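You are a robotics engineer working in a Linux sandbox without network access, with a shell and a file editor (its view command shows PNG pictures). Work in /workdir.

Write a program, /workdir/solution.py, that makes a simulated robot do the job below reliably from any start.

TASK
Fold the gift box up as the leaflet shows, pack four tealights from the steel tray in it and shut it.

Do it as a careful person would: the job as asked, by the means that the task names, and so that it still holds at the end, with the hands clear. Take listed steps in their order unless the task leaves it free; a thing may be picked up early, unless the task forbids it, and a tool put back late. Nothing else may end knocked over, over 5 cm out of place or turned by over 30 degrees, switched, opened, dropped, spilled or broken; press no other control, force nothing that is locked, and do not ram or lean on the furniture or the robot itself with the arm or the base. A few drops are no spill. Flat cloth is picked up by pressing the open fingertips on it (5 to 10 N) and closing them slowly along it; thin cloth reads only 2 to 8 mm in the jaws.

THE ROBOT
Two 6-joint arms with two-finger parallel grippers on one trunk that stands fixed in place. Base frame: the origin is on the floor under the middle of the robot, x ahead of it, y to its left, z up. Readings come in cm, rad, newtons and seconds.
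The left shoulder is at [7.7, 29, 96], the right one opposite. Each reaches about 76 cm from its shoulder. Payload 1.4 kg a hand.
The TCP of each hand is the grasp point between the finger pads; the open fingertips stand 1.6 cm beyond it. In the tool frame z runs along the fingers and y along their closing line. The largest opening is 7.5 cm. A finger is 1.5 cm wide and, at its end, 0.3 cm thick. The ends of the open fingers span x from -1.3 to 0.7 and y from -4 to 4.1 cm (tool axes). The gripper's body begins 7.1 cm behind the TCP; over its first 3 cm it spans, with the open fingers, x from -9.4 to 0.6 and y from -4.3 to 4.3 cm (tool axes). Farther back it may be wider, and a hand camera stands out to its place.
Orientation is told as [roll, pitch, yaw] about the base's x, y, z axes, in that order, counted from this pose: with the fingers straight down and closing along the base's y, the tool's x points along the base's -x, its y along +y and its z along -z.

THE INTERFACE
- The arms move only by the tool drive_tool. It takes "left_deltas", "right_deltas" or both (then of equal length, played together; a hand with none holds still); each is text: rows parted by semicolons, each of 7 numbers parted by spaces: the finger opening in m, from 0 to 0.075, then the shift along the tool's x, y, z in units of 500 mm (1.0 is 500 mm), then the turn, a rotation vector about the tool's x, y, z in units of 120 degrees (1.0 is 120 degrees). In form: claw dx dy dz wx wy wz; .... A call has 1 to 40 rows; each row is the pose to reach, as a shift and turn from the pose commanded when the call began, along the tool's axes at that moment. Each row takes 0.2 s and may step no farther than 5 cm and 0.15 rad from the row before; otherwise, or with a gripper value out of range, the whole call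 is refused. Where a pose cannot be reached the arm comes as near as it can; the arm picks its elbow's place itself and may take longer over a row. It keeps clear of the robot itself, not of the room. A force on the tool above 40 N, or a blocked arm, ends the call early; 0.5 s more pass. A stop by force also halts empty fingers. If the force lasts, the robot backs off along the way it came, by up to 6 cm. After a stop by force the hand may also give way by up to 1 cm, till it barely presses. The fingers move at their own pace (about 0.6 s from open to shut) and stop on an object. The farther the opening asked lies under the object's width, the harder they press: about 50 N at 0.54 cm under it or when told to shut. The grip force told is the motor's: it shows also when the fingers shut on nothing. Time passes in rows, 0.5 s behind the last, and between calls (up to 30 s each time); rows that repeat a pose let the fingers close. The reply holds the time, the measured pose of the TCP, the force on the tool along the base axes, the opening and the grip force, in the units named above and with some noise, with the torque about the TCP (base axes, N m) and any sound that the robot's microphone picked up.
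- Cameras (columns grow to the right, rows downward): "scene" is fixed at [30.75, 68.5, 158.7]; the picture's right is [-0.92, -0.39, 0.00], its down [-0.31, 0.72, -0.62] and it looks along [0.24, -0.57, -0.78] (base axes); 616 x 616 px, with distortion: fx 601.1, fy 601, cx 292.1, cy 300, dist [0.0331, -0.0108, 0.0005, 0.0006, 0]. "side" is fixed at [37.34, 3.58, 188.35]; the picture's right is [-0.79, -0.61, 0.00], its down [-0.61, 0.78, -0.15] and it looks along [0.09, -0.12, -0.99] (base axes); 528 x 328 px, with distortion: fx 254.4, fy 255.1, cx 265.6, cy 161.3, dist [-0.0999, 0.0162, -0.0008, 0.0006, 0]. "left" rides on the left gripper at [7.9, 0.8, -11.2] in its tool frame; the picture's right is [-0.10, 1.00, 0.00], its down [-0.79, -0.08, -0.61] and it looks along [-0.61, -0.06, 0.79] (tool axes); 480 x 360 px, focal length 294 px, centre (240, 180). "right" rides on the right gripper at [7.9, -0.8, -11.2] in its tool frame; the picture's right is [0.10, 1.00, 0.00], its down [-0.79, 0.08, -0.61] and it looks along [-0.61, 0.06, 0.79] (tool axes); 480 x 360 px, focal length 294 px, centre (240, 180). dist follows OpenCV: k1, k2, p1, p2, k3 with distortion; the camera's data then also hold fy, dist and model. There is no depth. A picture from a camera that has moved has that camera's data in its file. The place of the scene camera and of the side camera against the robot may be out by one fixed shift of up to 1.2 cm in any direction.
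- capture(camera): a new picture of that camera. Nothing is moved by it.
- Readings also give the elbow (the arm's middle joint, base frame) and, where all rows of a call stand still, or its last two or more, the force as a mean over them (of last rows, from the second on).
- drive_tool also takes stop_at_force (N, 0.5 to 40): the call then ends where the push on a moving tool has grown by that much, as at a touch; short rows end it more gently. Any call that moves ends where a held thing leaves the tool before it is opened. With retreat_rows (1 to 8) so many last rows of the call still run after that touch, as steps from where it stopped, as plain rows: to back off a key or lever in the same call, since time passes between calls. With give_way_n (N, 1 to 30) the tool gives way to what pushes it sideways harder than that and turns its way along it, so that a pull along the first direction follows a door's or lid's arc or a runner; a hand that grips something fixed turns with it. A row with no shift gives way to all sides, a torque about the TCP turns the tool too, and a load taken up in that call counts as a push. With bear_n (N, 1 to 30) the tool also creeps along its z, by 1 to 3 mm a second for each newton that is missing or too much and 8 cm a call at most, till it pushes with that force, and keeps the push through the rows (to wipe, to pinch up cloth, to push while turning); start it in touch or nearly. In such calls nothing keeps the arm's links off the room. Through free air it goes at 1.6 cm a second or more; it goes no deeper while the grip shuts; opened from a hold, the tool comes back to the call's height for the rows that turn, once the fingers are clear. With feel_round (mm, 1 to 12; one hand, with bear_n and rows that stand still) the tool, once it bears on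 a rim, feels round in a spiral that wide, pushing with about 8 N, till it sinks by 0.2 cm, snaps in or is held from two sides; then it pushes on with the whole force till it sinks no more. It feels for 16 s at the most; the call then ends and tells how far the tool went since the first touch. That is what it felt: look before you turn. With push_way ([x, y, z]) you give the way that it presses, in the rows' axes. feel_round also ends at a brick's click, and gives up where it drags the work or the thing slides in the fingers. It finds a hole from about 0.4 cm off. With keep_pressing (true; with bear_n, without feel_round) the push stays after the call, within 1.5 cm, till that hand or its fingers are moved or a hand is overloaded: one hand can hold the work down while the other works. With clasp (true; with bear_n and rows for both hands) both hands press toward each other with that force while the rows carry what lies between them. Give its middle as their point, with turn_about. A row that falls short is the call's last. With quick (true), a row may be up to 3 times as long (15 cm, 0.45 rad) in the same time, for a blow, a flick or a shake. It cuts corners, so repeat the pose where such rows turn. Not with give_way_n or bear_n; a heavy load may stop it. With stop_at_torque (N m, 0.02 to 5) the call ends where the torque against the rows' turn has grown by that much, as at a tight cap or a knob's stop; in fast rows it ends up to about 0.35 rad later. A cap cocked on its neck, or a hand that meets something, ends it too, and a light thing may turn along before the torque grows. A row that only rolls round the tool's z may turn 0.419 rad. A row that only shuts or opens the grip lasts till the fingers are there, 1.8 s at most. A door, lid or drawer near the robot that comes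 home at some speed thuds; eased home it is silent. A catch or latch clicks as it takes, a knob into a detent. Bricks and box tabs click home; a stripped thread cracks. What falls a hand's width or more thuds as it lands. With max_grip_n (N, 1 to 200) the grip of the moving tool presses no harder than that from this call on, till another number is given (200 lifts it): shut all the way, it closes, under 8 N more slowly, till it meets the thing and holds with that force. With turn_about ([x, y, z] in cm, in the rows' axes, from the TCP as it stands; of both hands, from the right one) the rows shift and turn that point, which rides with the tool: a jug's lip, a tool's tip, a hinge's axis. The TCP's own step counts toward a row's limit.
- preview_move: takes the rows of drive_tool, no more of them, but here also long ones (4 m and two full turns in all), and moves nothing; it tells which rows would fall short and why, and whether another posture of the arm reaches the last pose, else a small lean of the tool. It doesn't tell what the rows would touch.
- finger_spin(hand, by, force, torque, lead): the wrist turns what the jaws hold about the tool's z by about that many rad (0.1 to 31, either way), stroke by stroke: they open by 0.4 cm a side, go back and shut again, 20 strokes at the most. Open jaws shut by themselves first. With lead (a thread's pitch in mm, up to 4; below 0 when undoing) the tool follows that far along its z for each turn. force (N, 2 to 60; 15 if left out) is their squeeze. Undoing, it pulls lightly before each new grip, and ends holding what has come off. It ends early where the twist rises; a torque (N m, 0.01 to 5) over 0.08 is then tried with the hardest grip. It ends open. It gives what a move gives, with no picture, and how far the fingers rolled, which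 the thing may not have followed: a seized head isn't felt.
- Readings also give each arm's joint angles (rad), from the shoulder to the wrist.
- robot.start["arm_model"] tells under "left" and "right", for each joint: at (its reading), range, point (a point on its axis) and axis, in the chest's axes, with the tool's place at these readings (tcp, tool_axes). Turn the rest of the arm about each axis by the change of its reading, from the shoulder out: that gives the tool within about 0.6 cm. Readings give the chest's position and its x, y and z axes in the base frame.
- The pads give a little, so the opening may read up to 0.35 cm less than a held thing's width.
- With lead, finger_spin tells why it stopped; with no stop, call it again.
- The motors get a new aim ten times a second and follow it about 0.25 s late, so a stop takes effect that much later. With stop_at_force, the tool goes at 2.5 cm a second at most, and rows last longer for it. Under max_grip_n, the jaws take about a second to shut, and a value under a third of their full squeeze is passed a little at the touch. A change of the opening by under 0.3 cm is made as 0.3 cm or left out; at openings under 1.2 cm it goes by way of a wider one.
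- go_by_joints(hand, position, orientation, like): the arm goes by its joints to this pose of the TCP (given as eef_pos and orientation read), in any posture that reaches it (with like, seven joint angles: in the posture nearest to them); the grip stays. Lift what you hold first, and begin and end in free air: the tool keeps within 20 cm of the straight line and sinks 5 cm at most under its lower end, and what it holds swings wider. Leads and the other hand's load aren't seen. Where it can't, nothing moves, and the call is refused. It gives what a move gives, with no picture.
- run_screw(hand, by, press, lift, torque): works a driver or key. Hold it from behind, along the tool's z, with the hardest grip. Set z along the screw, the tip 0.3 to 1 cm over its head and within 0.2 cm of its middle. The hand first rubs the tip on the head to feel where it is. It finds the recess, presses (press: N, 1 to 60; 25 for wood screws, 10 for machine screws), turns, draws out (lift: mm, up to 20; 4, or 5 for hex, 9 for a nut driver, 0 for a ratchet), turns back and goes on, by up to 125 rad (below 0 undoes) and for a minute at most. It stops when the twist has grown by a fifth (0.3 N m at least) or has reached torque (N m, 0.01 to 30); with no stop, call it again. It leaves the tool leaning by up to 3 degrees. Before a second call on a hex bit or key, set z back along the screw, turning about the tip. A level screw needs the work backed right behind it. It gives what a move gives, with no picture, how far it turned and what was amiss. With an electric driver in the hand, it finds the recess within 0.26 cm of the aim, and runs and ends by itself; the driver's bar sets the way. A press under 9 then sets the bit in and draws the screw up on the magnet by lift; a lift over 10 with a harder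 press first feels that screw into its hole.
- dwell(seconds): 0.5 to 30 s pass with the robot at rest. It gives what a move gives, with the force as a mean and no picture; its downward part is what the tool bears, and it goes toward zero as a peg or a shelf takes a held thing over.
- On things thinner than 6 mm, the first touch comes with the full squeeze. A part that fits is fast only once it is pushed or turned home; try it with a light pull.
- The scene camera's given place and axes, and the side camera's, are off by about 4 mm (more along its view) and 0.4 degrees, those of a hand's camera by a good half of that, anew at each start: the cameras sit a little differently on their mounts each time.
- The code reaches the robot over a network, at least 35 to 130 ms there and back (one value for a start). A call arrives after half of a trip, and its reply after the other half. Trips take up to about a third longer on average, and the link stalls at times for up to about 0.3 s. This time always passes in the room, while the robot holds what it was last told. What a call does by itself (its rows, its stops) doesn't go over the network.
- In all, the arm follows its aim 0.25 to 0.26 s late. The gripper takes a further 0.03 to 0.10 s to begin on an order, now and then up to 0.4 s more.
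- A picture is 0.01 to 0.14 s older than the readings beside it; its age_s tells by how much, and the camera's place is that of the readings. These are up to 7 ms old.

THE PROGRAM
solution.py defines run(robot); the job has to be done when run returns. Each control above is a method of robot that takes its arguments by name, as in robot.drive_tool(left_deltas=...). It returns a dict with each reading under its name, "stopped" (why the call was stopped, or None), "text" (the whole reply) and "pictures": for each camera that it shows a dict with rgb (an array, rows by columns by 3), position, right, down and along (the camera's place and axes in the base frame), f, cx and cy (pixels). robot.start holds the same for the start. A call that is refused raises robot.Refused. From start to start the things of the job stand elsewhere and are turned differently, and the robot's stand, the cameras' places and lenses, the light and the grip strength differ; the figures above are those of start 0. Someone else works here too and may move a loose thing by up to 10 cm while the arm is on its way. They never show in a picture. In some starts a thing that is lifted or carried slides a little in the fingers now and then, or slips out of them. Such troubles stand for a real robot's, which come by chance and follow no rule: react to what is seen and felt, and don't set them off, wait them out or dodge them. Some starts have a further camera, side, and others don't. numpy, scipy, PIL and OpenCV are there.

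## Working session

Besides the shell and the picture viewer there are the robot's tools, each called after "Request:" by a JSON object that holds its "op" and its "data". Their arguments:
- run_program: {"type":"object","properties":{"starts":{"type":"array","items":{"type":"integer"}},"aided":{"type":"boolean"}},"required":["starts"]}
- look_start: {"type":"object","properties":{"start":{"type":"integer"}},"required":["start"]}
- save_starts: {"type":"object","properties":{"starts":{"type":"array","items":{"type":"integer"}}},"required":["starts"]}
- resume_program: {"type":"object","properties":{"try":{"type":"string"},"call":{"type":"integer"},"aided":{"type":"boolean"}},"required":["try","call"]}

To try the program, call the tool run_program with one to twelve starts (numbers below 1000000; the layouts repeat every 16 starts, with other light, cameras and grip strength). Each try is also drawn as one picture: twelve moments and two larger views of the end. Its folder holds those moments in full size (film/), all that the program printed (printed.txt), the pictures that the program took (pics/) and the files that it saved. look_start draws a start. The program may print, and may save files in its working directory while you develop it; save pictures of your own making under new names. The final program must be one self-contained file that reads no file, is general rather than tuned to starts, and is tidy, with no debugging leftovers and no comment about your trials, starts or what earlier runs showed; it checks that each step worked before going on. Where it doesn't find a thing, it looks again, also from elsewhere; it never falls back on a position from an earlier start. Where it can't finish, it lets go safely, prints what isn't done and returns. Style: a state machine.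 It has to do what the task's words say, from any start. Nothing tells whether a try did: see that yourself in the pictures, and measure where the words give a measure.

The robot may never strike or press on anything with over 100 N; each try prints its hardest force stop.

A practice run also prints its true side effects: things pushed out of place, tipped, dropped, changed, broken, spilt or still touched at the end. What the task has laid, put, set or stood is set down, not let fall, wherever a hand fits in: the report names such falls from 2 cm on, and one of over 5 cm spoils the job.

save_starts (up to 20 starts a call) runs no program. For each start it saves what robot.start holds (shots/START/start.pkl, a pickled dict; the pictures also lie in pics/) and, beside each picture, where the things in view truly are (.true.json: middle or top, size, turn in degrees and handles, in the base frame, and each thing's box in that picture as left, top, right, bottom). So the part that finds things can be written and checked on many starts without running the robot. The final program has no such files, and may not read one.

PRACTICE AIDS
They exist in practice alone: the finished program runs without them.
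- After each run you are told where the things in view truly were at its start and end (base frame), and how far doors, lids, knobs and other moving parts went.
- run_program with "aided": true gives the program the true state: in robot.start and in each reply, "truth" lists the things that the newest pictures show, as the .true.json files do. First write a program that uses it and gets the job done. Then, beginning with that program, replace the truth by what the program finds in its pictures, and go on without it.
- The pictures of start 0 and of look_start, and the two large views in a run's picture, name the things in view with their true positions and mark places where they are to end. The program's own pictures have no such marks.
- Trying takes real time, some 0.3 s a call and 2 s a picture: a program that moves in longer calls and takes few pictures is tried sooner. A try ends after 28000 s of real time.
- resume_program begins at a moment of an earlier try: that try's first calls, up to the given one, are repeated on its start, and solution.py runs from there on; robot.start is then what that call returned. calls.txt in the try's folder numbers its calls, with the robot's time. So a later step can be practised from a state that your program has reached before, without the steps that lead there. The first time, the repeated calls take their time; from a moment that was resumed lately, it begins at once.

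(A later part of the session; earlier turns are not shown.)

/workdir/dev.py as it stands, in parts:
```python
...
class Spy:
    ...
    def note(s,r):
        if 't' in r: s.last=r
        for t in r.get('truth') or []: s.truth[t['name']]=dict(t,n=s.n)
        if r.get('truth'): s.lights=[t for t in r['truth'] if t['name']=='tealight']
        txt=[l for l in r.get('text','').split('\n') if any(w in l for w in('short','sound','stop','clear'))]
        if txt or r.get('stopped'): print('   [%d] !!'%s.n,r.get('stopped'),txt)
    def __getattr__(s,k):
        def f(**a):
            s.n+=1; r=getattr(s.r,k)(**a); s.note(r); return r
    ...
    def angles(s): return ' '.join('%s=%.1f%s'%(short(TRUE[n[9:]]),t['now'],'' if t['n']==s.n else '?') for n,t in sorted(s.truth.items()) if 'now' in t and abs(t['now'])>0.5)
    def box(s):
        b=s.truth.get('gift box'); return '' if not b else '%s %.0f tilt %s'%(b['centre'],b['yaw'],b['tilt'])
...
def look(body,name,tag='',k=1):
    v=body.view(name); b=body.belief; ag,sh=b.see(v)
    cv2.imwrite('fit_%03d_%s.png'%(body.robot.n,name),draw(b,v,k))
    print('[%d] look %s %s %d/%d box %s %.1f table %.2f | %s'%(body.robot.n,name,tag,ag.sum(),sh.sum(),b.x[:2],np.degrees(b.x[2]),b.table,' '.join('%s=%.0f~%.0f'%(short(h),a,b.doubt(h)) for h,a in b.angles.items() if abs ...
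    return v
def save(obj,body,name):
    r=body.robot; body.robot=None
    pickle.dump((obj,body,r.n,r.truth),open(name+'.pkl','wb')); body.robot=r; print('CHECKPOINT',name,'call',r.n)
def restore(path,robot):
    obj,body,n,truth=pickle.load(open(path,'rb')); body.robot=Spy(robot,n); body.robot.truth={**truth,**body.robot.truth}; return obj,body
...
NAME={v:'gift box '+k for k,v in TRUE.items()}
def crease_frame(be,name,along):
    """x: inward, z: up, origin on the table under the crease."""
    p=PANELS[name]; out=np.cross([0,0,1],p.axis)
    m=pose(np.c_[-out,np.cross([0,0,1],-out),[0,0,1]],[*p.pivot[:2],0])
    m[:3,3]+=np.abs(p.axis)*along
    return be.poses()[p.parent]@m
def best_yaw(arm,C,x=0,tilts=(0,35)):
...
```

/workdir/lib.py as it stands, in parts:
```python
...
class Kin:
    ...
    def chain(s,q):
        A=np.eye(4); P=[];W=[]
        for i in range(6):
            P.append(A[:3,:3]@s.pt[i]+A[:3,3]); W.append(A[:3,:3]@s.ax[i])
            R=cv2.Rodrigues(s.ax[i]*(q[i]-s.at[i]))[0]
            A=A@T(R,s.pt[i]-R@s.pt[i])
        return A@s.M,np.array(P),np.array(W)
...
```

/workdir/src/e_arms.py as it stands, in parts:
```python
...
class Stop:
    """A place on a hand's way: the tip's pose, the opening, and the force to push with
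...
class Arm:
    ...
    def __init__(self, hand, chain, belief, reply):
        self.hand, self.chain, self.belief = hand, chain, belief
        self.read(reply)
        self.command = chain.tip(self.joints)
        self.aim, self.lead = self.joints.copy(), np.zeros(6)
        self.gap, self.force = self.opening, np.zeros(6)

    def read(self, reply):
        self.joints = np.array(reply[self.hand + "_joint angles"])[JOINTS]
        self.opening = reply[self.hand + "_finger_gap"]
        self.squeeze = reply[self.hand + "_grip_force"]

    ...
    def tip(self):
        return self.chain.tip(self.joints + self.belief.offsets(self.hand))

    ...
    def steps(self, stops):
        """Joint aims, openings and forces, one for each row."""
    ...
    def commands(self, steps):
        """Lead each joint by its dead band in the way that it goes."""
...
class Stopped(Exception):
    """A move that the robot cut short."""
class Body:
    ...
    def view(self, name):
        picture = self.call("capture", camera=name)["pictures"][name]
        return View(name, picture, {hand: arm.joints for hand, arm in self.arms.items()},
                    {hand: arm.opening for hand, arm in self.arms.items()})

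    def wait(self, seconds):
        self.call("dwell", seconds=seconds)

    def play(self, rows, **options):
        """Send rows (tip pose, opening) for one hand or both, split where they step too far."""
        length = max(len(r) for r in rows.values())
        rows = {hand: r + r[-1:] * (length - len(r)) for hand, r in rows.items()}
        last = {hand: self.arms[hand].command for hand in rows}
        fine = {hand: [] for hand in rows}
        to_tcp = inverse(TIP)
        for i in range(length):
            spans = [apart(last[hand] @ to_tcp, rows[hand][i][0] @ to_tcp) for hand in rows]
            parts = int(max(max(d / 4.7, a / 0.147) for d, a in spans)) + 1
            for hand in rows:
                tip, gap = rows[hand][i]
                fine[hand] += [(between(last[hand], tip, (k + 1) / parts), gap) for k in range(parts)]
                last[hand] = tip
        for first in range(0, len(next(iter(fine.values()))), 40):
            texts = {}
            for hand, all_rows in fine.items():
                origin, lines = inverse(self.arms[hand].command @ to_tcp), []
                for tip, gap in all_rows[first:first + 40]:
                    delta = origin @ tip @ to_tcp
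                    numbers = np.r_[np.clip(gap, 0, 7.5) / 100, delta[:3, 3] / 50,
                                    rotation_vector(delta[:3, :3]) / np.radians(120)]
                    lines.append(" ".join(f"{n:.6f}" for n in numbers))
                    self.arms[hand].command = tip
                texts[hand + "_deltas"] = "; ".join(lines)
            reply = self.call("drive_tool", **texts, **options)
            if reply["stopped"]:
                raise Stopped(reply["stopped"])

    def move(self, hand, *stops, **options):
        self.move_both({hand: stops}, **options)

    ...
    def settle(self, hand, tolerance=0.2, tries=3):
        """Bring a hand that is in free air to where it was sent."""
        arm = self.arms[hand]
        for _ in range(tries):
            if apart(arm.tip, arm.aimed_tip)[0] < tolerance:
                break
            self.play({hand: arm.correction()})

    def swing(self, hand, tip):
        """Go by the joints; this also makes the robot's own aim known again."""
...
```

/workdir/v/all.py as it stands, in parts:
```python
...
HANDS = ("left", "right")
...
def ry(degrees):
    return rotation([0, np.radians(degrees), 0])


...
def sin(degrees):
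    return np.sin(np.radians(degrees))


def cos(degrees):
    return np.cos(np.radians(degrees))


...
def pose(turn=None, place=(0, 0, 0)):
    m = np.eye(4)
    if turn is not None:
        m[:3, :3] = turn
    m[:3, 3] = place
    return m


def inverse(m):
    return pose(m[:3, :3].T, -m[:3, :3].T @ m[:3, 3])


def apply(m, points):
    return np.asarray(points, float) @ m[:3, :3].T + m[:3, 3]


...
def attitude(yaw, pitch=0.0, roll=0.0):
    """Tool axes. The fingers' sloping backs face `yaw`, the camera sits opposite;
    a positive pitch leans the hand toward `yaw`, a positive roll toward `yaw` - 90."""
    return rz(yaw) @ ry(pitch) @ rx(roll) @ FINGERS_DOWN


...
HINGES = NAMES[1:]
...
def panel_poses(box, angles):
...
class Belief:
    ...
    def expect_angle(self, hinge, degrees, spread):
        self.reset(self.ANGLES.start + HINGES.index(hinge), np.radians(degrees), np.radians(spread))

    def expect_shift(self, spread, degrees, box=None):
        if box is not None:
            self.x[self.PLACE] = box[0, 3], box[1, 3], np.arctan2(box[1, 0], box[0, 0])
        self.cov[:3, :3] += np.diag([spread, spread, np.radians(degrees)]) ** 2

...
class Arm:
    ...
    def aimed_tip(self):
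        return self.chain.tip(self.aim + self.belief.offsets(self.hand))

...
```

```bash
cd /workdir; D=$(ls -d runs/*|tail -1); echo $D; cat $D/log.txt | cut -c1-260
```

```text
runs/020_start4
   [25] !! stopped in row 1 (left hand): the force on the tool passed its limit at 41 N (the readings are from after the stop); the commanded pose is now the measured one ['stops so far: 1, the hardest at 41 N', 'stopped in row 1 (left hand): the force on the 
[0.9, -2.4, 4.0]
left side- yaw 90 rate 2:  P44 F[-1.6, 0.9, 39.6] d9.9 a0.11 dq[ 0.    0.2   0.09 -0.18 -0.09  0.01]
    STOP at 46 dq [ 0.    0.21  0.09 -0.19 -0.1   0.01] stopped in row 1 (left hand): the force on the tool passed its limit at 41 N (th
   [26] !! None ['stops so far: 1, the hardest at 41 N']
   [27] !! None ['stops so far: 1, the hardest at 41 N']
   [28] !! None ['stops so far: 1, the hardest at 41 N']
   [29] !! None ['stops so far: 1, the hardest at 41 N']
   [30] !! None ['stops so far: 1, the hardest at 41 N']
   [31] !! None ['stops so far: 1, the hardest at 41 N']
   [32] !! None ['stops so far: 1, the hardest at 41 N']
   [33] !! None ['stops so far: 1, the hardest at 41 N']
   [34] !! None ['stops so far: 1, the hardest at 41 N']
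   [35] !! None ['stops so far: 1, the hardest at 41 N']
   [36] !! None ['stops so far: 1, the hardest at 41 N']
   [37] !! None ['stops so far: 1, the hardest at 41 N']
   [38] !! None ['stops so far: 1, the hardest at 41 N']
   [39] !! None ['stops so far: 1, the hardest at 41 N']
   [40] !! None ['stops so far: 1, the hardest at 41 N']
   [41] !! None ['stops so far: 1, the hardest at 41 N']
   [42] !! stopped in row 1 (left hand): the arm was blocked (hand on something outside); the commanded pose is now the measured one ['stops so far: 2, the hardest at 41 N', 'stopped in row 1 (left hand): the arm was blocked (hand on something outside); the co
[-0.8, -1.3, 4.7]
left side+ yaw -90 rate 2:  P42 F[-1.9, 0.4, 37.5] d5.8 a0.19 dq[ 0.    0.14  0.07 -0.12 -0.17 -0.02]
    STOP at 44 dq [ 0.    0.15  0.07 -0.13 -0.18 -0.02] stopped in row 1 (left hand): the arm was blocked (hand on something outside); t
   [43] !! None ['stops so far: 2, the hardest at 41 N']
   [44] !! None ['stops so far: 2, the hardest at 41 N']
   [45] !! None ['stops so far: 2, the hardest at 41 N']
   [46] !! None ['stops so far: 2, the hardest at 41 N']
   [47] !! None ['stops so far: 2, the hardest at 41 N']
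   [48] !! None ['stops so far: 2, the hardest at 41 N']
   [49] !! None ['stops so far: 2, the hardest at 41 N']
   [50] !! None ['stops so far: 2, the hardest at 41 N']
   [51] !! None ['stops so far: 2, the hardest at 41 N']
   [52] !! None ['stops so far: 2, the hardest at 41 N']
   [53] !! None ['stops so far: 2, the hardest at 41 N']
   [54] !! None ['stops so far: 2, the hardest at 41 N']
   [55] !! None ['stops so far: 2, the hardest at 41 N']
   [56] !! stopped in row 1 (right hand): the arm was blocked (hand on something outside); the commanded pose is now the measured one ['stops so far: 3, the hardest at 41 N', 'stopped in row 1 (right hand): the arm was blocked (hand on something outside); the 
[-0.3, 1.0, 4.7]
right wing+ yaw 90 rate 2:  P34 F[-1.7, -1.1, 34.6] d7.4 a0.22 dq[ 0.    0.14  0.07 -0.03 -0.17 -0.01]
    STOP at 36 dq [ 0.    0.15  0.08 -0.03 -0.18 -0.01] stopped in row 1 (right hand): the arm was blocked (hand on something outside); 
   [57] !! None ['stops so far: 3, the hardest at 41 N']
   [58] !! None ['stops so far: 3, the hardest at 41 N']
   [59] !! None ['stops so far: 3, the hardest at 41 N']
   [60] !! None ['stops so far: 3, the hardest at 41 N']
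   [61] !! None ['stops so far: 3, the hardest at 41 N']
   [62] !! None ['stops so far: 3, the hardest at 41 N']
   [63] !! None ['stops so far: 3, the hardest at 41 N']
   [64] !! None ['stops so far: 3, the hardest at 41 N']
   [65] !! None ['stops so far: 3, the hardest at 41 N']
   [66] !! None ['stops so far: 3, the hardest at 41 N']
   [67] !! None ['stops so far: 3, the hardest at 41 N']
   [68] !! stopped in row 1 (right hand): the arm was blocked (hand on something outside); the commanded pose is now the measured one ['stops so far: 4, the hardest at 41 N', 'stopped in row 1 (right hand): the arm was blocked (hand on something outside); the 
[-1.6, 1.3, 5.2]
right wing+ yaw 90 rate 1:  P32 F[-0.5, 0.0, 32.9] d7.0 a0.21 dq[ 0.    0.13  0.07 -0.03 -0.16 -0.01]
    STOP at 33 dq [ 0.    0.14  0.07 -0.03 -0.16 -0.01] stopped in row 1 (right hand): the arm was blocked (hand on something outside); 
   [69] !! None ['stops so far: 4, the hardest at 41 N']
   [70] !! None ['stops so far: 4, the hardest at 41 N']
   [71] !! None ['stops so far: 4, the hardest at 41 N']
   [72] !! None ['stops so far: 4, the hardest at 41 N']
   [73] !! None ['stops so far: 4, the hardest at 41 N']
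   [74] !! None ['stops so far: 4, the hardest at 41 N']
   [75] !! None ['stops so far: 4, the hardest at 41 N']
   [76] !! None ['stops so far: 4, the hardest at 41 N']
   [77] !! None ['stops so far: 4, the hardest at 41 N']
   [78] !! None ['stops so far: 4, the hardest at 41 N']
   [79] !! None ['stops so far: 4, the hardest at 41 N']
   [80] !! None ['stops so far: 4, the hardest at 41 N']
   [81] !! None ['stops so far: 4, the hardest at 41 N']
   [82] !! None ['stops so far: 4, the hardest at 41 N']
   [83] !! None ['stops so far: 4, the hardest at 41 N']
   [84] !! None ['stops so far: 4, the hardest at 41 N']
   [85] !! None ['stops so far: 4, the hardest at 41 N']
   [86] !! None ['stops so far: 4, the hardest at 41 N']
   [87] !! None ['stops so far: 4, the hardest at 41 N']
right wing- yaw -90 rate 2:  P46 F[4.1, 2.3, 8.7] d15.5 a0.25 dq[ 0.    0.24  0.11 -0.13 -0.14  0.01]
   [88] !! None ['stops so far: 4, the hardest at 41 N']
   [89] !! None ['stops so far: 4, the hardest at 41 N']
   [90] !! None ['stops so far: 4, the hardest at 41 N']
   [91] !! None ['stops so far: 4, the hardest at 41 N']
   [92] !! None ['stops so far: 4, the hardest at 41 N']
   [93] !! None ['stops so far: 4, the hardest at 41 N']
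   [94] !! None ['stops so far: 4, the hardest at 41 N']
   [95] !! None ['stops so far: 4, the hardest at 41 N']
   [96] !! None ['stops so far: 4, the hardest at 41 N']
   [97] !! None ['stops so far: 4, the hardest at 41 N']
   [98] !! None ['stops so far: 4, the hardest at 41 N']
   [99] !! None ['stops so far: 4, the hardest at 41 N']
   [100] !! None ['stops so far: 4, the hardest at 41 N']
   [101] !! stopped in row 1 (right hand): the arm was blocked (hand on something outside); the commanded pose is now the measured one ['stops so far: 5, the hardest at 41 N', 'stopped in row 1 (right hand): the arm was blocked (hand on something outside); the
[1.6, 0.3, 4.9]
right flap yaw -90 rate 2:  P36 F[-3.4, -2.5, 34.2] d8.1 a0.16 dq[ 0.    0.16  0.08 -0.12  0.12  0.01]
    STOP at 38 dq [ 0.    0.17  0.08 -0.12  0.12  0.01] stopped in row 1 (right hand): the arm was blocked (hand on something outside); 
   [102] !! None ['stops so far: 5, the hardest at 41 N']
   [103] !! None ['stops so far: 5, the hardest at 41 N']
   [104] !! None ['stops so far: 5, the hardest at 41 N']
   [105] !! None ['stops so far: 5, the hardest at 41 N']
   [106] !! None ['stops so far: 5, the hardest at 41 N']
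   [107] !! None ['stops so far: 5, the hardest at 41 N']
   [108] !! None ['stops so far: 5, the hardest at 41 N']
   [109] !! stopped in row 2 (right hand): the force on the tool passed its limit at 42 N (the readings are from after the stop); the commanded pose is now the measured one ['stops so far: 6, the hardest at 42 N', 'stopped in row 2 (right hand): the force on t
[1.3, 0.7, 3.0]
right flap yaw -90 rate 8:  P36 F[-2.1, -0.9, 35.2] d8.3 a0.15 dq[ 0.    0.16  0.08 -0.12  0.12  0.01]
    STOP at 44 dq [ 0.    0.2   0.09 -0.14  0.14  0.01] stopped in row 2 (right hand): the force on the tool passed its limit at 42 N (t
   [110] !! None ['stops so far: 6, the hardest at 42 N']
   [111] !! None ['stops so far: 6, the hardest at 42 N']
```

```bash
cd /workdir; python3 - <<'EOF'
import re
s=open('dev.py').read()
s=s.replace("""if any(w in l for w in('short','sound','stop','clear'))]""","""if any(w in l for w in('short','sound','stop','clear')) and 'so far' not in l]""")
s=s.replace("""print('   [%d] !!'%s.n,r.get('stopped'),txt)""","""print('   [%d] !!'%s.n,[t[:150] for t in txt] or r.get('stopped'))""")
open('dev.py','w').write(s)
s=open('src/e_arms.py').read()
s=s.replace("""            if reply["stopped"]:
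                raise Stopped(reply["stopped"])
""","""            if reply["stopped"]:
                for hand in rows:
                    self.arms[hand].restart()
                raise Stopped(reply["stopped"])
""")
s=s.replace("""        self.read(reply)
        self.command = chain.tip(self.joints)
        self.aim, self.lead = self.joints.copy(), np.zeros(6)
        self.gap, self.force = self.opening, np.zeros(6)
""","""        self.read(reply)
        self.restart()

    def restart(self):
        self.command = self.chain.tip(self.joints)
        self.aim, self.lead = self.joints.copy(), np.zeros(6)
        self.gap, self.force = self.opening, np.zeros(6)
""")
open('src/e_arms.py','w').write(s)
EOF
cat > ex.py <<'EOF'
from dev import *
L,R=HANDS
class X:
    def __init__(s,b): s.b=b; s.be=b.belief; s.spy=b.robot
    def ang(s,name):
        t=s.spy.truth.get(NAME[name]); return t['now'] if t else 0.0
    def tot(s,name): return s.ang('rim')+s.ang('inner') if name=='rim' else s.ang(name)
    def cheat(s,shift=0.7):
        for n in HINGES:
            if abs(s.ang(n))>1: s.be.expect_angle(n,s.ang(n),2)
        s.be.expect_shift(shift,2)
    def goto(s,H,name,along):
        b=s.b; a=b.arms[H]; C=crease_frame(s.be,name,along); yaw=best_yaw(a,C)
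        b.swing(H,C@pose(attitude(yaw,0),[-1,0,14])); s.cheat(); look(b,H); return yaw
    def pinch(s,H,name,along,r,yaw,d=None,tmax=30,tend=None,gend=0.3,N=16,P=30,hold=0,top=None,step=1):
        b=s.b; a=b.arms[H]; be=s.be; spy=s.spy
        C=crease_frame(be,name,along)
        b.move(H,Stop(C@pose(attitude(yaw,0),[-1,0,8]),7.5)); s.cheat(); look(b,H)
        C=crease_frame(be,name,along); a0=max(0,s.tot(name))
        dmax=7.0-r*cos(a0)-(0.3 if a0>5 else 0); d=dmax if d is None else min(d,dmax)
        side=np.sign((attitude(yaw)[:,1])[0]); t0=0
        def S(t,g,P,share=1.0,gap=None,v=1.0):
            return Stop(C@pose(ry(t+t0)@attitude(yaw,0),[d-g/2*cos(t),0,0.26+g/2*sin(t)]),gap,[0,0,-P],v,side*g/2*share)
        def state():
            m=inverse(C)@a.tip; y=m[:3,1]*side
            return -np.degrees(np.arcsin(y[2])),m[:3,3]+y*a.opening/2
        def txt():
            t,p=state(); return '%.0f(g%.2f N%.0f t%.0f x%.1f P%.0f)'%(s.tot(name),a.opening,a.squeeze,t,p[0],spy.last[H+'_force'][2])
        b.move(H,Stop(C@pose(attitude(yaw,0),[d-3.75,0,1]),7.5)); b.settle(H)
        b.move(H,S(-2,7.5,0,v=0.7),S(-2,7.5,20,0)); print('%s yaw %d a0 %.0f d %.2f: down %s'%(name,yaw,a0,d,txt()),end=' ')
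        t0=state()[0]+2; g0=d+r*cos(a0); sh=0.4 if a0<5 else 0.9
        rows=a.commands(a.steps([S(-2,7.5,26,sh)]))
        rows+=[(q[0],max(0,g0-1.0)) for q in a.commands(a.steps([S(-2,g0,26,sh)]*5))]
        b.play({H:rows},max_grip_n=N); a.gap=g0-1; print('catch',txt(),end=' ')
        if a0<5: d=a.opening-r
        ov=r*sin(a0)
        def geom(A):
            x,z=d+r*cos(A),r*sin(A); c=np.hypot(x,z)
            return np.degrees(np.arctan2(z,x)-np.arcsin(ov/c))-2*max(0,1-(A-a0)/30),np.sqrt(c*c-ov*ov)
        path=[]
        for A in np.arange(a0,top or 120,5):
            t,g=geom(A)
            if t>tmax: break
            path.append((t,g))
        if tend is not None:
            t,g=path[-1]
            for gg in np.linspace(g,gend,8)[1:]: path.append((np.interp(gg,[gend,min(g,gend+2.5)],[tend,t]),gg))
        for i in range(0,len(path),step):
            b.move(H,*[S(t,g,P,gap=max(0,g-0.7),v=0.6) for t,g in path[i:i+step]]); print(txt(),end=' ')
            t,g=path[min(i+step,len(path))-1]
        for h in range(hold): b.wait(15); print('hold',txt(),end=' ')
        a.gap=a.opening; b.move(H,S(t,6.5,P*0.6,gap=6.5,v=0.5),S(t,6.5,0))
        m=S(t,6.5,0); m.tip=m.tip@pose(place=(0,0,-5)); b.move(H,m,Stop(C@pose(attitude(yaw,0),[-1,0,9]),7.5))
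        b.view(H); print('\n   -> rest',spy.angles(),spy.box())
EOF
cat > solution.py <<'EOF'
import sys; sys.path.insert(0,'/workdir')
from ex import *
def run(robot):
    _,b=restore('/workdir/runs/008_start4/pre.pkl',robot); x=X(b)
    yaw=x.goto(L,'side-',0)
    x.pinch(L,'side-',0,4.75,yaw,top=36,step=4)
    x.pinch(L,'side-',0,4.75,yaw,d=2.3,tmax=35,tend=15,N=12,step=2,hold=2)
    yaw=x.goto(L,'side+',0)
    x.pinch(L,'side+',0,4.75,yaw,top=36,step=4)
    x.pinch(L,'side+',0,4.75,yaw,d=2.3,tmax=25,tend=15,N=12,step=2,hold=2)
    save(None,b,'end')
EOF
```

```text
(no output)
```

Request:
{"op": "resume_program", "data": {"try": "008_start4", "call": 9, "aided": true}}

```text
start 4: the program ran to its end; ended at 160 s after 72 calls; force stops 0; side effects: none; picture: runs/021_start4/film.png
truly, at the start (base frame, cm): gift box middle [36.0, 14.0, 74.1], turned -172.0 degrees; tealight middle [29.7, -34.6, 75.4], turned 81.0 degrees; gift box inside top [36.0, 13.8, 74.3], turned -172.0 degrees; tealight middle [41.8, -36.0, 75.4], turned 61.0 degrees; tealight middle [35.9, -29.2, 75.4], turned 101.0 degrees; tealight middle [35.6, -41.4, 75.4], turned 41.0 degrees; steel tray middle [35.7, -35.3, 74.6], turned -139.0 degrees; gift box right lid wing middle [29.5, -9.1, 74.1], turned to 0.0 degrees (shut 90.0, open 0.0); gift box right back ear middle [27.1, 1.6, 74.1], turned to 0.0 degrees (shut 90.0, open 0.0); gift box lid middle [39.0, -7.5, 74.1], turned to 0.0 degrees (shut 90.0, open 0.0); gift box back wall middle [37.5, 3.0, 74.1], turned to -0.0 degrees (shut 90.0, open 0.0); gift box right side middle [25.5, 12.5, 74.1], turned to 0.0 degrees (shut 90.0, open 0.0); gift box lid flap middle [40.4, -17.5, 74.1], turned to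 0.0 degrees (shut 90.0, open 0.0); gift box left lid wing middle [48.5, -6.5, 74.1], turned to 0.0 degrees (shut 90.0, open 0.0); gift box left back ear middle [47.9, 4.5, 74.1], turned to 0.0 degrees (shut 90.0, open 0.0); gift box right front ear middle [24.0, 23.6, 74.1], turned to -0.0 degrees (shut 90.0, open 0.0)
truly, at the end (base frame, cm): gift box middle [35.6, 13.8, 74.2], turned -171.0 degrees; tealight middle [29.7, -34.6, 75.4], turned 81.0 degrees; gift box inside top [35.6, 13.6, 74.3], turned -171.0 degrees; tealight middle [41.8, -36.0, 75.4], turned 61.0 degrees; tealight middle [35.9, -29.2, 75.4], turned 101.0 degrees; tealight middle [35.6, -41.4, 75.4], turned 41.0 degrees; gift box right side middle [25.4, 12.2, 75.1], turned to 24.2 degrees (shut 90.0, open 0.0); gift box right back ear middle [27.1, 1.3, 75.1], turned to 0.1 degrees (shut 90.0, open 0.0); gift box front wall middle [33.9, 24.8, 74.2], turned to 0.2 degrees (shut 90.0, open 0.0); gift box back wall middle [37.3, 2.9, 74.2], turned to -0.0 degrees (shut 90.0, open 0.0); gift box wall top middle [33.4, 27.5, 74.2], turned to -0.0 degrees (shut 90.0, open 0.0); steel tray middle [35.7, -35.3, 74.6], turned -139.0 degrees; gift box inner wall middle [33.0, 30.1, 74.2], turned to -0.0 degrees (shut 90.0, open 0.0); gift box left side middle [45.8, 15.4, 75.3], turned to 28.2 degrees (shut 90.0, open 0.0); gift box right lid wing middle [29.6, -9.4, 74.2], turned to 0.0 degrees (shut 90.0, open 0.0); gift box left back ear middle [47.5, 4.5, 75.3], turned to -0.0 degrees (shut 90.0, open 0.0)
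truly, parts that move: gift box right lid wing turns from 90 (shut) to 0 (open) degrees: 0 at the start, 0 to 0 on the way, 0 at the end; gift box right back ear turns from 90 (shut) to 0 (open) degrees: 0 at the start, 0 to 0.1 on the way, 0.1 at the end; gift box lid turns from 90 (shut) to 0 (open) degrees: 0 at the start, 0 to 0 on the way, 0 at the end; gift box back wall turns from 90 (shut) to 0 (open) degrees: -0 at the start, -0 to 0.1 on the way, -0 at the end; gift box right side turns from 90 (shut) to 0 (open) degrees: 0 at the start, 0 to 49.9 on the way, 24.2 at the end; gift box lid flap turns from 90 (shut) to 0 (open) degrees: 0 at the start, 0 to 0 on the way, 0 at the end; gift box left lid wing turns from 90 (shut) to 0 (open) degrees: 0 at the start, 0 to 0 on the way, 0 at the end; gift box left back ear turns from 90 (shut) to 0 (open) degrees: 0 at the start, 0 to 0 on the way, -0 at the end
```

```bash
cd /workdir; D=$(ls -d runs/*|tail -1); echo $D; cat $D/log.txt
```

```text
runs/021_start4
[11] look left  127/163 box [36.59 13.72] -171.3 table 74.00 | 
[13] look left  78/162 box [36.8 13.5] -171.4 table 74.00 | 
side- yaw 90 a0 0 d 2.25: down 0(g7.48 N0 t-2 x2.4 P19) catch 0(g7.00 N17 t-2 x2.4 P23) 16(g6.94 N11 t8 x2.7 P27) 38(g6.36 N8 t23 x2.5 P23) 
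   -> rest s-=14.0 [35.8, 13.9, 74.2] -172 tilt 0
[26] look left  74/159 box [36.76 13.55] -171.1 table 74.00 | s-=14~2
side- yaw 90 a0 14 d 2.09: down 14(g7.28 N0 t-2 x2.0 P20) catch 14(g6.36 N15 t-2 x1.9 P24) 19(g6.32 N13 t2 x2.1 P26) 29(g5.95 N7 t9 x2.0 P26) 39(g5.75 N8 t17 x2.0 P26) 48(g5.58 N0 t23 x2.1 P26) 56(g5.27 N0 t30 x2.1 P26) 58(g4.79 N8 t35 x1.8 P25) 56(g4.52 N8 t36 x1.7 P28) 50(g4.52 N9 t31 x1.6 P26) 39(g4.56 N10 t21 x1.5 P25) hold 38(g4.56 N10 t20 x1.6 P26) hold 38(g4.56 N9 t20 x1.6 P26) 
   -> rest s-=28.3 [35.3, 13.7, 74.2] -172 tilt 0
[48] look left  98/155 box [35.79 13.72] -170.7 table 74.01 | s-=28~2
[50] look left  60/145 box [35.71 13.63] -171.0 table 74.01 | s-=28~2
side+ yaw -90 a0 0 d 2.25: down 0(g7.48 N0 t-1 x1.9 P18) catch 0(g6.63 N16 t-1 x1.9 P23) 16(g6.56 N11 t10 x1.8 P29) 39(g6.09 N9 t26 x1.9 P28) 
   -> rest s-=28.3 s+=14.4 [35.3, 13.7, 74.2] -172 tilt 0
[63] look left  59/145 box [35.53 13.69] -170.6 table 74.01 | s+=14~2 s-=28~2
side+ yaw -90 a0 14 d 2.10: down 14(g7.28 N0 t-1 x1.6 P18) catch 14(g6.05 N16 t-0 x1.4 P24) 20(g6.02 N14 t3 x1.3 P29) 30(g5.92 N7 t11 x1.4 P30) 40(g5.78 N0 t18 x1.5 P30) 50(g5.54 N4 t26 x1.6 P29) 48(g5.07 N9 t27 x1.3 P30) 50(g5.03 N7 t29 x1.4 P31) 45(g5.07 N10 t25 x1.3 P29) 43(g5.10 N11 t23 x1.4 P28) hold 42(g5.10 N11 t22 x1.4 P29) hold 42(g5.07 N10 t22 x1.5 P29) 
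   -> rest s-=28.2 s+=24.2 [35.6, 13.8, 74.2] -171 tilt 0
CHECKPOINT end call 81
```

```bash
cd /workdir; python3 - <<'EOF'
s=open('ex.py').read()
s=s.replace("tmax=30,tend=None,gend=0.3,","tmax=30,end=None,")
s=s.replace("""        if tend is not None:
            t,g=path[-1]
            for gg in np.linspace(g,gend,8)[1:]: path.append((np.interp(gg,[gend,min(g,gend+2.5)],[tend,t]),gg))
""","""            if A-t>65: break
        if end is not None:
            t,g=path[-1]; gend=max(0.25,d*cos(t)+r*cos(end-t)+0.26)
            for gg in np.linspace(g,gend,7)[1:]: path.append((t,gg))
""")
s=s.replace("gap=max(0,g-0.7)","gap=max(0,g-(0.7 if g>2.5 else 0.2))")
s=s.replace("        for h in range(hold): b.wait(15)","        for h in range(hold if a.opening<g+0.6 else 0): b.wait(15)")
open('ex.py','w').write(s)
EOF
cat > solution.py <<'EOF'
import sys; sys.path.insert(0,'/workdir')
from ex import *
def run(robot):
    _,b=restore('/workdir/runs/021_start4/end.pkl',robot); x=X(b)
    for name,tmax in (('side+',30),('side-',40)):
        yaw=x.goto(L,name,0)
        for k in range(3):
            x.pinch(L,name,0,4.75,yaw,d=2.8,tmax=tmax,end=130,N=12,step=4,hold=2)
            if x.ang(name)>60: break
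    save(None,b,'end')
EOF
```

```text
(no output)
```

Request:
{"op": "resume_program", "data": {"try": "021_start4", "call": 81, "aided": true}}

```text
start 4: the program ran to its end; ended at 291 s after 53 calls; force stops 0; side effects: none; picture: runs/022_start4/film.png
truly, at the start (base frame, cm): gift box middle [36.0, 14.0, 74.1], turned -172.0 degrees; tealight middle [29.7, -34.6, 75.4], turned 81.0 degrees; gift box inside top [36.0, 13.8, 74.3], turned -172.0 degrees; tealight middle [41.8, -36.0, 75.4], turned 61.0 degrees; tealight middle [35.9, -29.2, 75.4], turned 101.0 degrees; tealight middle [35.6, -41.4, 75.4], turned 41.0 degrees; steel tray middle [35.7, -35.3, 74.6], turned -139.0 degrees; gift box right lid wing middle [29.5, -9.1, 74.1], turned to 0.0 degrees (shut 90.0, open 0.0); gift box right back ear middle [27.1, 1.6, 74.1], turned to 0.0 degrees (shut 90.0, open 0.0); gift box lid middle [39.0, -7.5, 74.1], turned to 0.0 degrees (shut 90.0, open 0.0); gift box back wall middle [37.5, 3.0, 74.1], turned to -0.0 degrees (shut 90.0, open 0.0); gift box right side middle [25.5, 12.5, 74.1], turned to 0.0 degrees (shut 90.0, open 0.0); gift box lid flap middle [40.4, -17.5, 74.1], turned to 0.0 degrees (shut 90.0, open 0.0); gift box left lid wing middle [48.5, -6.5, 74.1], turned to 0.0 degrees (shut 90.0, open 0.0); gift box left back ear middle [47.9, 4.5, 74.1], turned to 0.0 degrees (shut 90.0, open 0.0); gift box right front ear middle [24.0, 23.6, 74.1], turned to -0.0 degrees (shut 90.0, open 0.0)
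truly, at the end (base frame, cm): gift box middle [35.9, 13.7, 74.2], turned -171.0 degrees; tealight middle [29.7, -34.6, 75.4], turned 81.0 degrees; gift box inside top [35.9, 13.6, 74.3], turned -171.0 degrees; tealight middle [41.8, -36.0, 75.4], turned 61.0 degrees; tealight middle [35.9, -29.2, 75.4], turned 101.0 degrees; tealight middle [35.6, -41.4, 75.4], turned 41.0 degrees; gift box left side middle [44.8, 15.1, 76.4], turned to 68.4 degrees (shut 90.0, open 0.0); gift box left back ear middle [46.5, 4.2, 76.4], turned to -0.0 degrees (shut 90.0, open 0.0); gift box left front ear middle [43.1, 26.2, 76.4], turned to -0.0 degrees (shut 90.0, open 0.0); gift box front wall middle [34.2, 24.7, 74.2], turned to 0.1 degrees (shut 90.0, open 0.0); gift box back wall middle [37.6, 2.8, 74.1], turned to -0.0 degrees (shut 90.0, open 0.0); gift box wall top middle [33.8, 27.4, 74.2], turned to -0.0 degrees (shut 90.0, open 0.0); gift box right side middle [27.2, 12.4, 76.5], turned to 72.9 degrees (shut 90.0, open 0.0); steel tray middle [35.7, -35.3, 74.6], turned -139.0 degrees; gift box inner wall middle [33.4, 30.0, 74.2], turned to -0.0 degrees (shut 90.0, open 0.0); gift box right back ear middle [28.9, 1.5, 76.4], turned to 0.1 degrees (shut 90.0, open 0.0)
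truly, parts that move: gift box right lid wing turns from 90 (shut) to 0 (open) degrees: 0 at the start, 0 to 0 on the way, 0 at the end; gift box right back ear turns from 90 (shut) to 0 (open) degrees: 0 at the start, 0 to 0.1 on the way, 0.1 at the end; gift box lid turns from 90 (shut) to 0 (open) degrees: 0 at the start, 0 to 0 on the way, 0 at the end; gift box back wall turns from 90 (shut) to 0 (open) degrees: -0 at the start, -0 to 0.2 on the way, -0 at the end; gift box right side turns from 90 (shut) to 0 (open) degrees: 0 at the start, 0 to 123.5 on the way, 72.9 at the end; gift box lid flap turns from 90 (shut) to 0 (open) degrees: 0 at the start, 0 to 0 on the way, 0 at the end; gift box left lid wing turns from 90 (shut) to 0 (open) degrees: 0 at the start, 0 to 0 on the way, 0 at the end; gift box left back ear turns from 90 (shut) to 0 (open) degrees: 0 at the start, 0 to 0 on the way, -0 at the end
```

```bash
cd /workdir; D=$(ls -d runs/*|tail -1); echo $D; cat $D/log.txt
```

```text
runs/022_start4
[83] look left  111/149 box [35.91 14.06] -170.1 table 74.01 | s+=24~2 s-=28~2
[85] look left  55/142 box [36.2  13.87] -169.9 table 74.01 | s+=24~2 s-=28~2
side+ yaw -90 a0 24 d 2.37: down 24(g7.45 N0 t-1 x2.0 P18) catch 24(g6.43 N12 t-1 x1.8 P25) 42(g6.12 N8 t10 x1.8 P29) 63(g5.51 N8 t24 x2.0 P30) 71(g4.62 N6 t32 x1.6 P28) 70(g4.22 N7 t35 x1.2 P30) 
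   -> rest s-=28.1 s+=36.5 [36.2, 13.8, 74.1] -171 tilt 0
[99] look left  57/139 box [36.71 13.83] -170.6 table 74.01 | s+=36~2 s-=28~2
side+ yaw -90 a0 36 d 2.80: down 36(g7.24 N0 t-1 x2.2 P18) catch 41(g5.85 N4 t-1 x2.1 P24) 54(g5.61 N0 t9 x2.0 P30) 74(g4.90 N0 t21 x2.1 P30) 95(g3.81 N0 t31 x2.2 P30) 117(g1.94 N0 t31 x2.1 P28) 123(g1.67 N1 t31 x2.2 P29) hold 124(g1.67 N0 t32 x2.2 P28) hold 124(g1.67 N0 t32 x2.2 P28) 
   -> rest s-=28.1 s+=73.1 [36.1, 13.8, 74.2] -171 tilt 0
[117] look left  91/157 box [36.84 13.72] -170.8 table 74.01 | s+=72~1 s-=27~2
[119] look left  64/148 box [36.95 13.6 ] -170.7 table 74.01 | s+=73~2 s-=28~2
side- yaw 90 a0 28 d 2.51: down 28(g7.34 N0 t-2 x2.6 P18) catch 29(g6.46 N11 t-2 x2.4 P25) 45(g5.88 N9 t8 x2.5 P25) 64(g5.27 N5 t21 x2.6 P26) 79(g4.45 N0 t33 x2.4 P25) 101(g3.16 N0 t39 x2.3 P27) 115(g1.97 N0 t40 x2.3 P28) hold 116(g1.94 N0 t40 x2.3 P27) hold 116(g1.94 N0 t40 x2.3 P27) 
   -> rest s-=68.4 s+=72.9 [35.9, 13.7, 74.2] -171 tilt 0
CHECKPOINT end call 134
```

```bash
cd /workdir; cat >> ex.py <<'EOF'
    def park(s,H):
        a=s.b.arms[H]; m=a.aimed_tip.copy(); m[2,3]=max(m[2,3],s.be.table+13); s.b.move(H,Stop(m,speed=4))
        k=1 if H==L else -1
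        s.b.swing(H,pose(attitude(0),[30,42*k,94]))
    def hold(s,H,xy,att,P=15,see=True):
        b=s.b
        b.swing(H,s.be.box@pose(att,[*xy,13]))
        if see: look(b,H)
        B=s.be.box
        b.move(H,Stop(B@pose(att,[*xy,2]),0,speed=4),Stop(B@pose(att,[*xy,0.2]),speed=1),Stop(B@pose(att,[*xy,0.2]),0,[0,0,-P]),max_grip_n=20)
        say(b,H,'holding')
    def unhold(s,H):
        a=s.b.arms[H]; m=a.aimed_tip.copy(); s.b.move(H,Stop(m)); s.park(H)
    def ear(s,H,name,end=168,yaw=0,hold=10,rad=4.2,step=99):
        b=s.b; be=s.be; a=b.arms[H]; k=1 if name[-1]=='+' else -1; f=-1 if 'front' in name else 1
        att=attitude(90*f+yaw)
        b.move(H,Stop(be.box@pose(att,[6*k,9*f,12]),0,speed=4),max_grip_n=20); s.cheat(0.3); look(b,H)
        ang=dict(be.angles); a0=ang[name]
        def at(A,off,z=2.6):
            ang[name]=A; P=panel_poses(be.box,ang)[name]
            p=apply(P,[k*(8.15+2.0),f*(8.32+rad),-off]); 
            return pose(be.box[:3,:3]@att,[p[0],p[1],be.table+z])
        st=at(a0,2.2); up=st.copy(); up[2,3]+=5
        b.move(H,Stop(up),Stop(st)); b.settle(H)
        As=np.linspace(a0,end,12)
        for i in range(0,12,step):
            b.move(H,*[Stop(at(A,0.6),speed=1.5) for A in As[i:i+step]]); say(b,H,'%d'%As[min(11,i+step-1)])
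        b.settle(H); b.wait(hold); say(b,H,'held')
        m=at(end-35,1.2); m2=m.copy(); m2[2,3]+=6
        b.move(H,Stop(m),Stop(m2)); s.cheat(0.3); b.view(H); say(b,H,'rest')
EOF
cat > solution.py <<'EOF'
import sys; sys.path.insert(0,'/workdir')
from ex import *
def run(robot):
    _,b=restore('/workdir/runs/022_start4/end.pkl',robot); x=X(b)
    b.move(L,Stop(b.belief.box@pose(attitude(180),[0,-8,14]),speed=4))
    x.hold(R,(0,18),attitude(230,-10))
    b.swing(L,b.belief.box@pose(attitude(-90),[0,-9,12]))
    x.ear(L,'front ear+',step=4)
    x.ear(L,'front ear-',step=4)
    x.unhold(R)
    save(None,b,'ears')
    yaw=x.goto(L,'rim',0)
    x.pinch(L,'rim',0,5.36,yaw,top=55,tmax=40,step=3)
    save(None,b,'rim1')
    b.view('scene')
EOF
```

```text
(no output)
```

Request:
{"op": "resume_program", "data": {"try": "022_start4", "call": 134, "aided": true}}

```text
start 4: the program ran to its end; ended at 377 s after 56 calls; force stops 0; side effects: none; picture: runs/023_start4/film.png
truly, at the start (base frame, cm): gift box middle [36.0, 14.0, 74.1], turned -172.0 degrees; tealight middle [29.7, -34.6, 75.4], turned 81.0 degrees; gift box inside top [36.0, 13.8, 74.3], turned -172.0 degrees; tealight middle [41.8, -36.0, 75.4], turned 61.0 degrees; tealight middle [35.9, -29.2, 75.4], turned 101.0 degrees; tealight middle [35.6, -41.4, 75.4], turned 41.0 degrees; steel tray middle [35.7, -35.3, 74.6], turned -139.0 degrees; gift box right lid wing middle [29.5, -9.1, 74.1], turned to 0.0 degrees (shut 90.0, open 0.0); gift box right back ear middle [27.1, 1.6, 74.1], turned to 0.0 degrees (shut 90.0, open 0.0); gift box lid middle [39.0, -7.5, 74.1], turned to 0.0 degrees (shut 90.0, open 0.0); gift box back wall middle [37.5, 3.0, 74.1], turned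 to -0.0 degrees (shut 90.0, open 0.0); gift box right side middle [25.5, 12.5, 74.1], turned to 0.0 degrees (shut 90.0, open 0.0); gift box lid flap middle [40.4, -17.5, 74.1], turned to 0.0 degrees (shut 90.0, open 0.0); gift box left lid wing middle [48.5, -6.5, 74.1], turned to 0.0 degrees (shut 90.0, open 0.0); gift box left back ear middle [47.9, 4.5, 74.1], turned to 0.0 degrees (shut 90.0, open 0.0); gift box right front ear middle [24.0, 23.6, 74.1], turned to -0.0 degrees (shut 90.0, open 0.0)
truly, at the end (base frame, cm): gift box middle [36.0, 13.9, 74.2], turned -171.0 degrees; tealight middle [29.7, -34.6, 75.4], turned 81.0 degrees; gift box inside top [36.0, 13.7, 74.3], turned -171.0 degrees; tealight middle [41.8, -36.0, 75.4], turned 61.0 degrees; tealight middle [35.9, -29.2, 75.4], turned 101.0 degrees; tealight middle [35.6, -41.4, 75.4], turned 41.0 degrees; gift box inner wall middle [33.4, 30.1, 74.7], turned to 12.8 degrees (shut 90.0, open 0.0); gift box wall top middle [33.8, 27.5, 74.2], turned to 1.1 degrees (shut 90.0, open 0.0); gift box front wall middle [34.2, 24.8, 74.2], turned to 0.0 degrees (shut 90.0, open 0.0); gift box right front ear middle [25.4, 23.6, 76.4], turned to 0.1 degrees (shut 90.0, open 0.0); gift box left front ear middle [43.1, 26.4, 76.4], turned to -0.4 degrees (shut 90.0, open 0.0); gift box right side middle [27.2, 12.5, 76.5], turned to 72.9 degrees (shut 90.0, open 0.0); gift box left side middle [44.9, 15.3, 76.4], turned to 68.3 degrees (shut 90.0, open 0.0); steel tray middle [35.7, -35.3, 74.6], turned -139.0 degrees; gift box back wall middle [37.7, 3.0, 74.2], turned to -0.0 degrees (shut 90.0, open 0.0); gift box right back ear middle [29.0, 1.6, 76.4], turned to 0.1 degrees (shut 90.0, open 0.0)
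truly, parts that move: gift box right lid wing turns from 90 (shut) to 0 (open) degrees: 0 at the start, 0 to 0.1 on the way, 0.1 at the end; gift box right back ear turns from 90 (shut) to 0 (open) degrees: 0 at the start, 0 to 0.1 on the way, 0.1 at the end; gift box lid turns from 90 (shut) to 0 (open) degrees: 0 at the start, 0 to 0.1 on the way, 0 at the end; gift box back wall turns from 90 (shut) to 0 (open) degrees: -0 at the start, -0.1 to 0.2 on the way, -0 at the end; gift box right side turns from 90 (shut) to 0 (open) degrees: 0 at the start, 0 to 123.5 on the way, 72.9 at the end; gift box lid flap turns from 90 (shut) to 0 (open) degrees: 0 at the start, 0 to 0 on the way, 0 at the end; gift box left lid wing turns from 90 (shut) to 0 (open) degrees: 0 at the start, 0 to 0.1 on the way, 0.1 at the end; gift box left back ear turns from 90 (shut) to 0 (open) degrees: 0 at the start, 0 to 0 on the way, -0 at the end
```

```bash
cd /workdir; D=$(ls -d runs/*|tail -1); echo $D; cat $D/log.txt
```

```text
runs/023_start4
[137] look right  122/190 box [37.02 13.85] -170.7 table 74.01 | s+=73~1 s-=28~2
[138] holding      r tip [ 0.94 18.3   1.18] err [0.94 0.3  0.98] rot [ 1. -2.  0.] gap 4.32 grip 4.9 | s-=68.4? s+=72.9? | [35.9, 13.8, 74.2] -171 tilt 0
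[141] look left  76/89 box [36.96 13.85] -170.3 table 74.01 | s+=74~1 s-=69~2
   [142] !! ["left hand out of reach, approached as far as the arm can: row 6 (row 6: the arm would meet the robot's body; short by 2.7 cm and 0.0 rad)"]
[146] 45           l tip [  6.43 -11.81   5.04] err [ 0.11 -0.04  2.44] rot [-0. -1.  0.] gap 0.00 grip 0.0 | s-=68.4? s+=72.9? | [35.9, 13.8, 74.2] -171 tilt 0
[147] 106          l tip [ 4.76 -7.88  5.05] err [ 0.1  -0.08  2.45] rot [ 0. -0. -0.] gap 0.00 grip 0.0 | s-=68.4? s+=72.9 | [35.9, 13.8, 74.2] -171 tilt 0
[148] 168          l tip [ 6.91 -4.44  5.3 ] err [-0.26 -0.03  2.7 ] rot [-0.  0. -0.] gap 0.00 grip 0.1 | s-=68.4? s+=72.9 | [35.9, 13.8, 74.2] -171 tilt 0
[152] held         l tip [ 7.89 -4.83  4.21] err [ 0.72 -0.42  1.61] rot [-1. -1.  0.] gap 0.00 grip 0.0 | s-=68.4? s+=72.9 | [35.9, 13.8, 74.2] -171 tilt 0
[154] rest         l tip [ 4.23 -6.1  11.54] err [-0.66  0.33  2.94] rot [1. 1. 0.] gap 0.00 grip 0.1 | s-=68.4? s+=72.9 | [35.9, 13.8, 74.2] -171 tilt 0
[156] look left  73/89 box [36.84 13.95] -170.3 table 74.01 | s+=74~1 s-=69~1
[161] 45           l tip [ -6.39 -11.87   5.19] err [ 0.16 -0.09  2.59] rot [ 0. -1.  0.] gap 0.00 grip 0.1 | s-=68.3? s+=72.9? | [35.9, 13.8, 74.2] -171 tilt 0
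[162] 106          l tip [-4.61 -7.76  5.11] err [0.34 0.04 2.51] rot [ 0. -1. -0.] gap 0.00 grip 0.1 | s-=68.4 s+=72.9? | [35.9, 13.8, 74.2] -171 tilt 0
[163] 168          l tip [-7.45 -4.26  5.35] err [-0.05  0.11  2.75] rot [1. 0. 0.] gap 0.00 grip 0.1 | s-=68.4 s+=72.9? | [35.9, 13.8, 74.2] -171 tilt 0
[167] held         l tip [-6.83 -4.48  3.84] err [ 0.58 -0.11  1.24] rot [-0. -1. -0.] gap 0.00 grip 0.2 | s-=68.4 s+=72.9? | [35.9, 13.8, 74.2] -171 tilt 0
[169] rest         l tip [-5.6  -6.07 11.3 ] err [-0.42  0.36  2.7 ] rot [ 0.  1. -0.] gap 0.00 grip 0.1 | s-=68.4 s+=72.9? | [35.9, 13.8, 74.2] -171 tilt 0
CHECKPOINT ears call 172
[174] look left  59/76 box [36.67 13.92] -170.7 table 74.01 | s+=73~2 s-=68~2
[176] look left  44/75 box [36.71 13.96] -170.7 table 74.01 | s+=73~2 s-=68~2
rim yaw 90 a0 0 d 1.64: down 0(g7.48 N0 t-1 x1.5 P16) catch 0(g6.73 N15 t-1 x1.4 P22) 12(g6.66 N12 t7 x1.4 P28) 30(g6.49 N11 t19 x1.5 P29) 47(g5.88 N8 t32 x1.4 P27) 52(g5.78 N3 t36 x1.4 P28) 
   -> rest inner=12.8 s-=68.3 s+=72.9 rim=1.1 [36.0, 13.9, 74.2] -171 tilt 0
CHECKPOINT rim1 call 189
```

```bash
cd /workdir; python3 - <<'EOF'
s=open('src/e_arms.py').read()
s=s.replace("""                raise Stopped(reply["stopped"])
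""","""                raise Stopped(reply["stopped"])
            if "short by" in reply["text"]:
                for hand in rows:
                    self.arms[hand].restart()
                raise Stopped("a pose was out of reach")
""")
open('src/e_arms.py','w').write(s)
s=open('ex.py').read()
s=s.replace("""        b.move(H,Stop(B@pose(att,[*xy,2]),0,speed=4),""","""        b.move(H,Stop(b.arms[H].aimed_tip,0),max_grip_n=200)
        b.move(H,Stop(B@pose(att,[*xy,2]),0,speed=4),""").replace("[0,0,-P]),max_grip_n=20)\n        say(b,H,'holding')","[0,0,-P]))\n        say(b,H,'holding')")
s=s.replace("[6*k,9*f,12]),0,speed=4),max_grip_n=20)","[6*k,9*f,12]),0,speed=4),max_grip_n=200)")
s+='''    def drag(s,H,xy,yaw,goal,P=9):
        b=s.b; be=s.be; a=b.arms[H]; G=pose(attitude(yaw),[*xy,0.2])
        b.swing(H,be.box@pose(place=(0,0,11))@G); b.move(H,Stop(a.aimed_tip,7.0),max_grip_n=200); look(b,H)
        B=be.box; b.move(H,Stop(B@pose(place=(0,0,1.5))@G,speed=4),Stop(B@G,speed=1),Stop(B@G,None,[0,0,-P])); say(b,H,'pressed')
        held=inverse(a.tip)@B; T=pose(rz(goal[2]),[goal[0],goal[1],be.table])
        way=T@G; d=(way-B@G)[:3,3]; f=d/np.linalg.norm(d)*0.3*P
        b.move(H,Stop(B@G,None,f+[0,0,-P]),Stop(way,None,f+[0,0,-P],speed=1.5),Stop(way,None,[0,0,-P])); now=a.tip@held
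        print('dragged to',now[:3,3],np.degrees(np.arctan2(now[1,0],now[0,0])),spy_box(s),s.spy.last[H+'_force'])
        m=a.tip.copy(); up=m.copy(); up[2,3]+=11
        b.move(H,Stop(m),Stop(up,speed=4)); be.expect_shift(1,3,now); look(b,H); print(s.spy.box())
def spy_box(s): return s.spy.box()
'''
open('ex.py','w').write(s)
EOF
cat > solution.py <<'EOF'
import sys; sys.path.insert(0,'/workdir')
from ex import *
def run(robot):
    _,b=restore('/workdir/runs/023_start4/rim1.pkl',robot); x=X(b)
    x.drag(L,(0,0),180,(42,12,180))
    b.move(L,Stop(b.belief.box@pose(attitude(180),[0,-8,14]),speed=4))
    x.hold(R,(0,18),attitude(230,-10))
    b.swing(L,b.belief.box@pose(attitude(-90),[0,-9,12]))
    x.ear(L,'front ear+',step=4)
    x.ear(L,'front ear-',step=4)
    x.unhold(R)
    save(None,b,'ears')
    b.view('scene')
EOF
```

```text
(no output)
```

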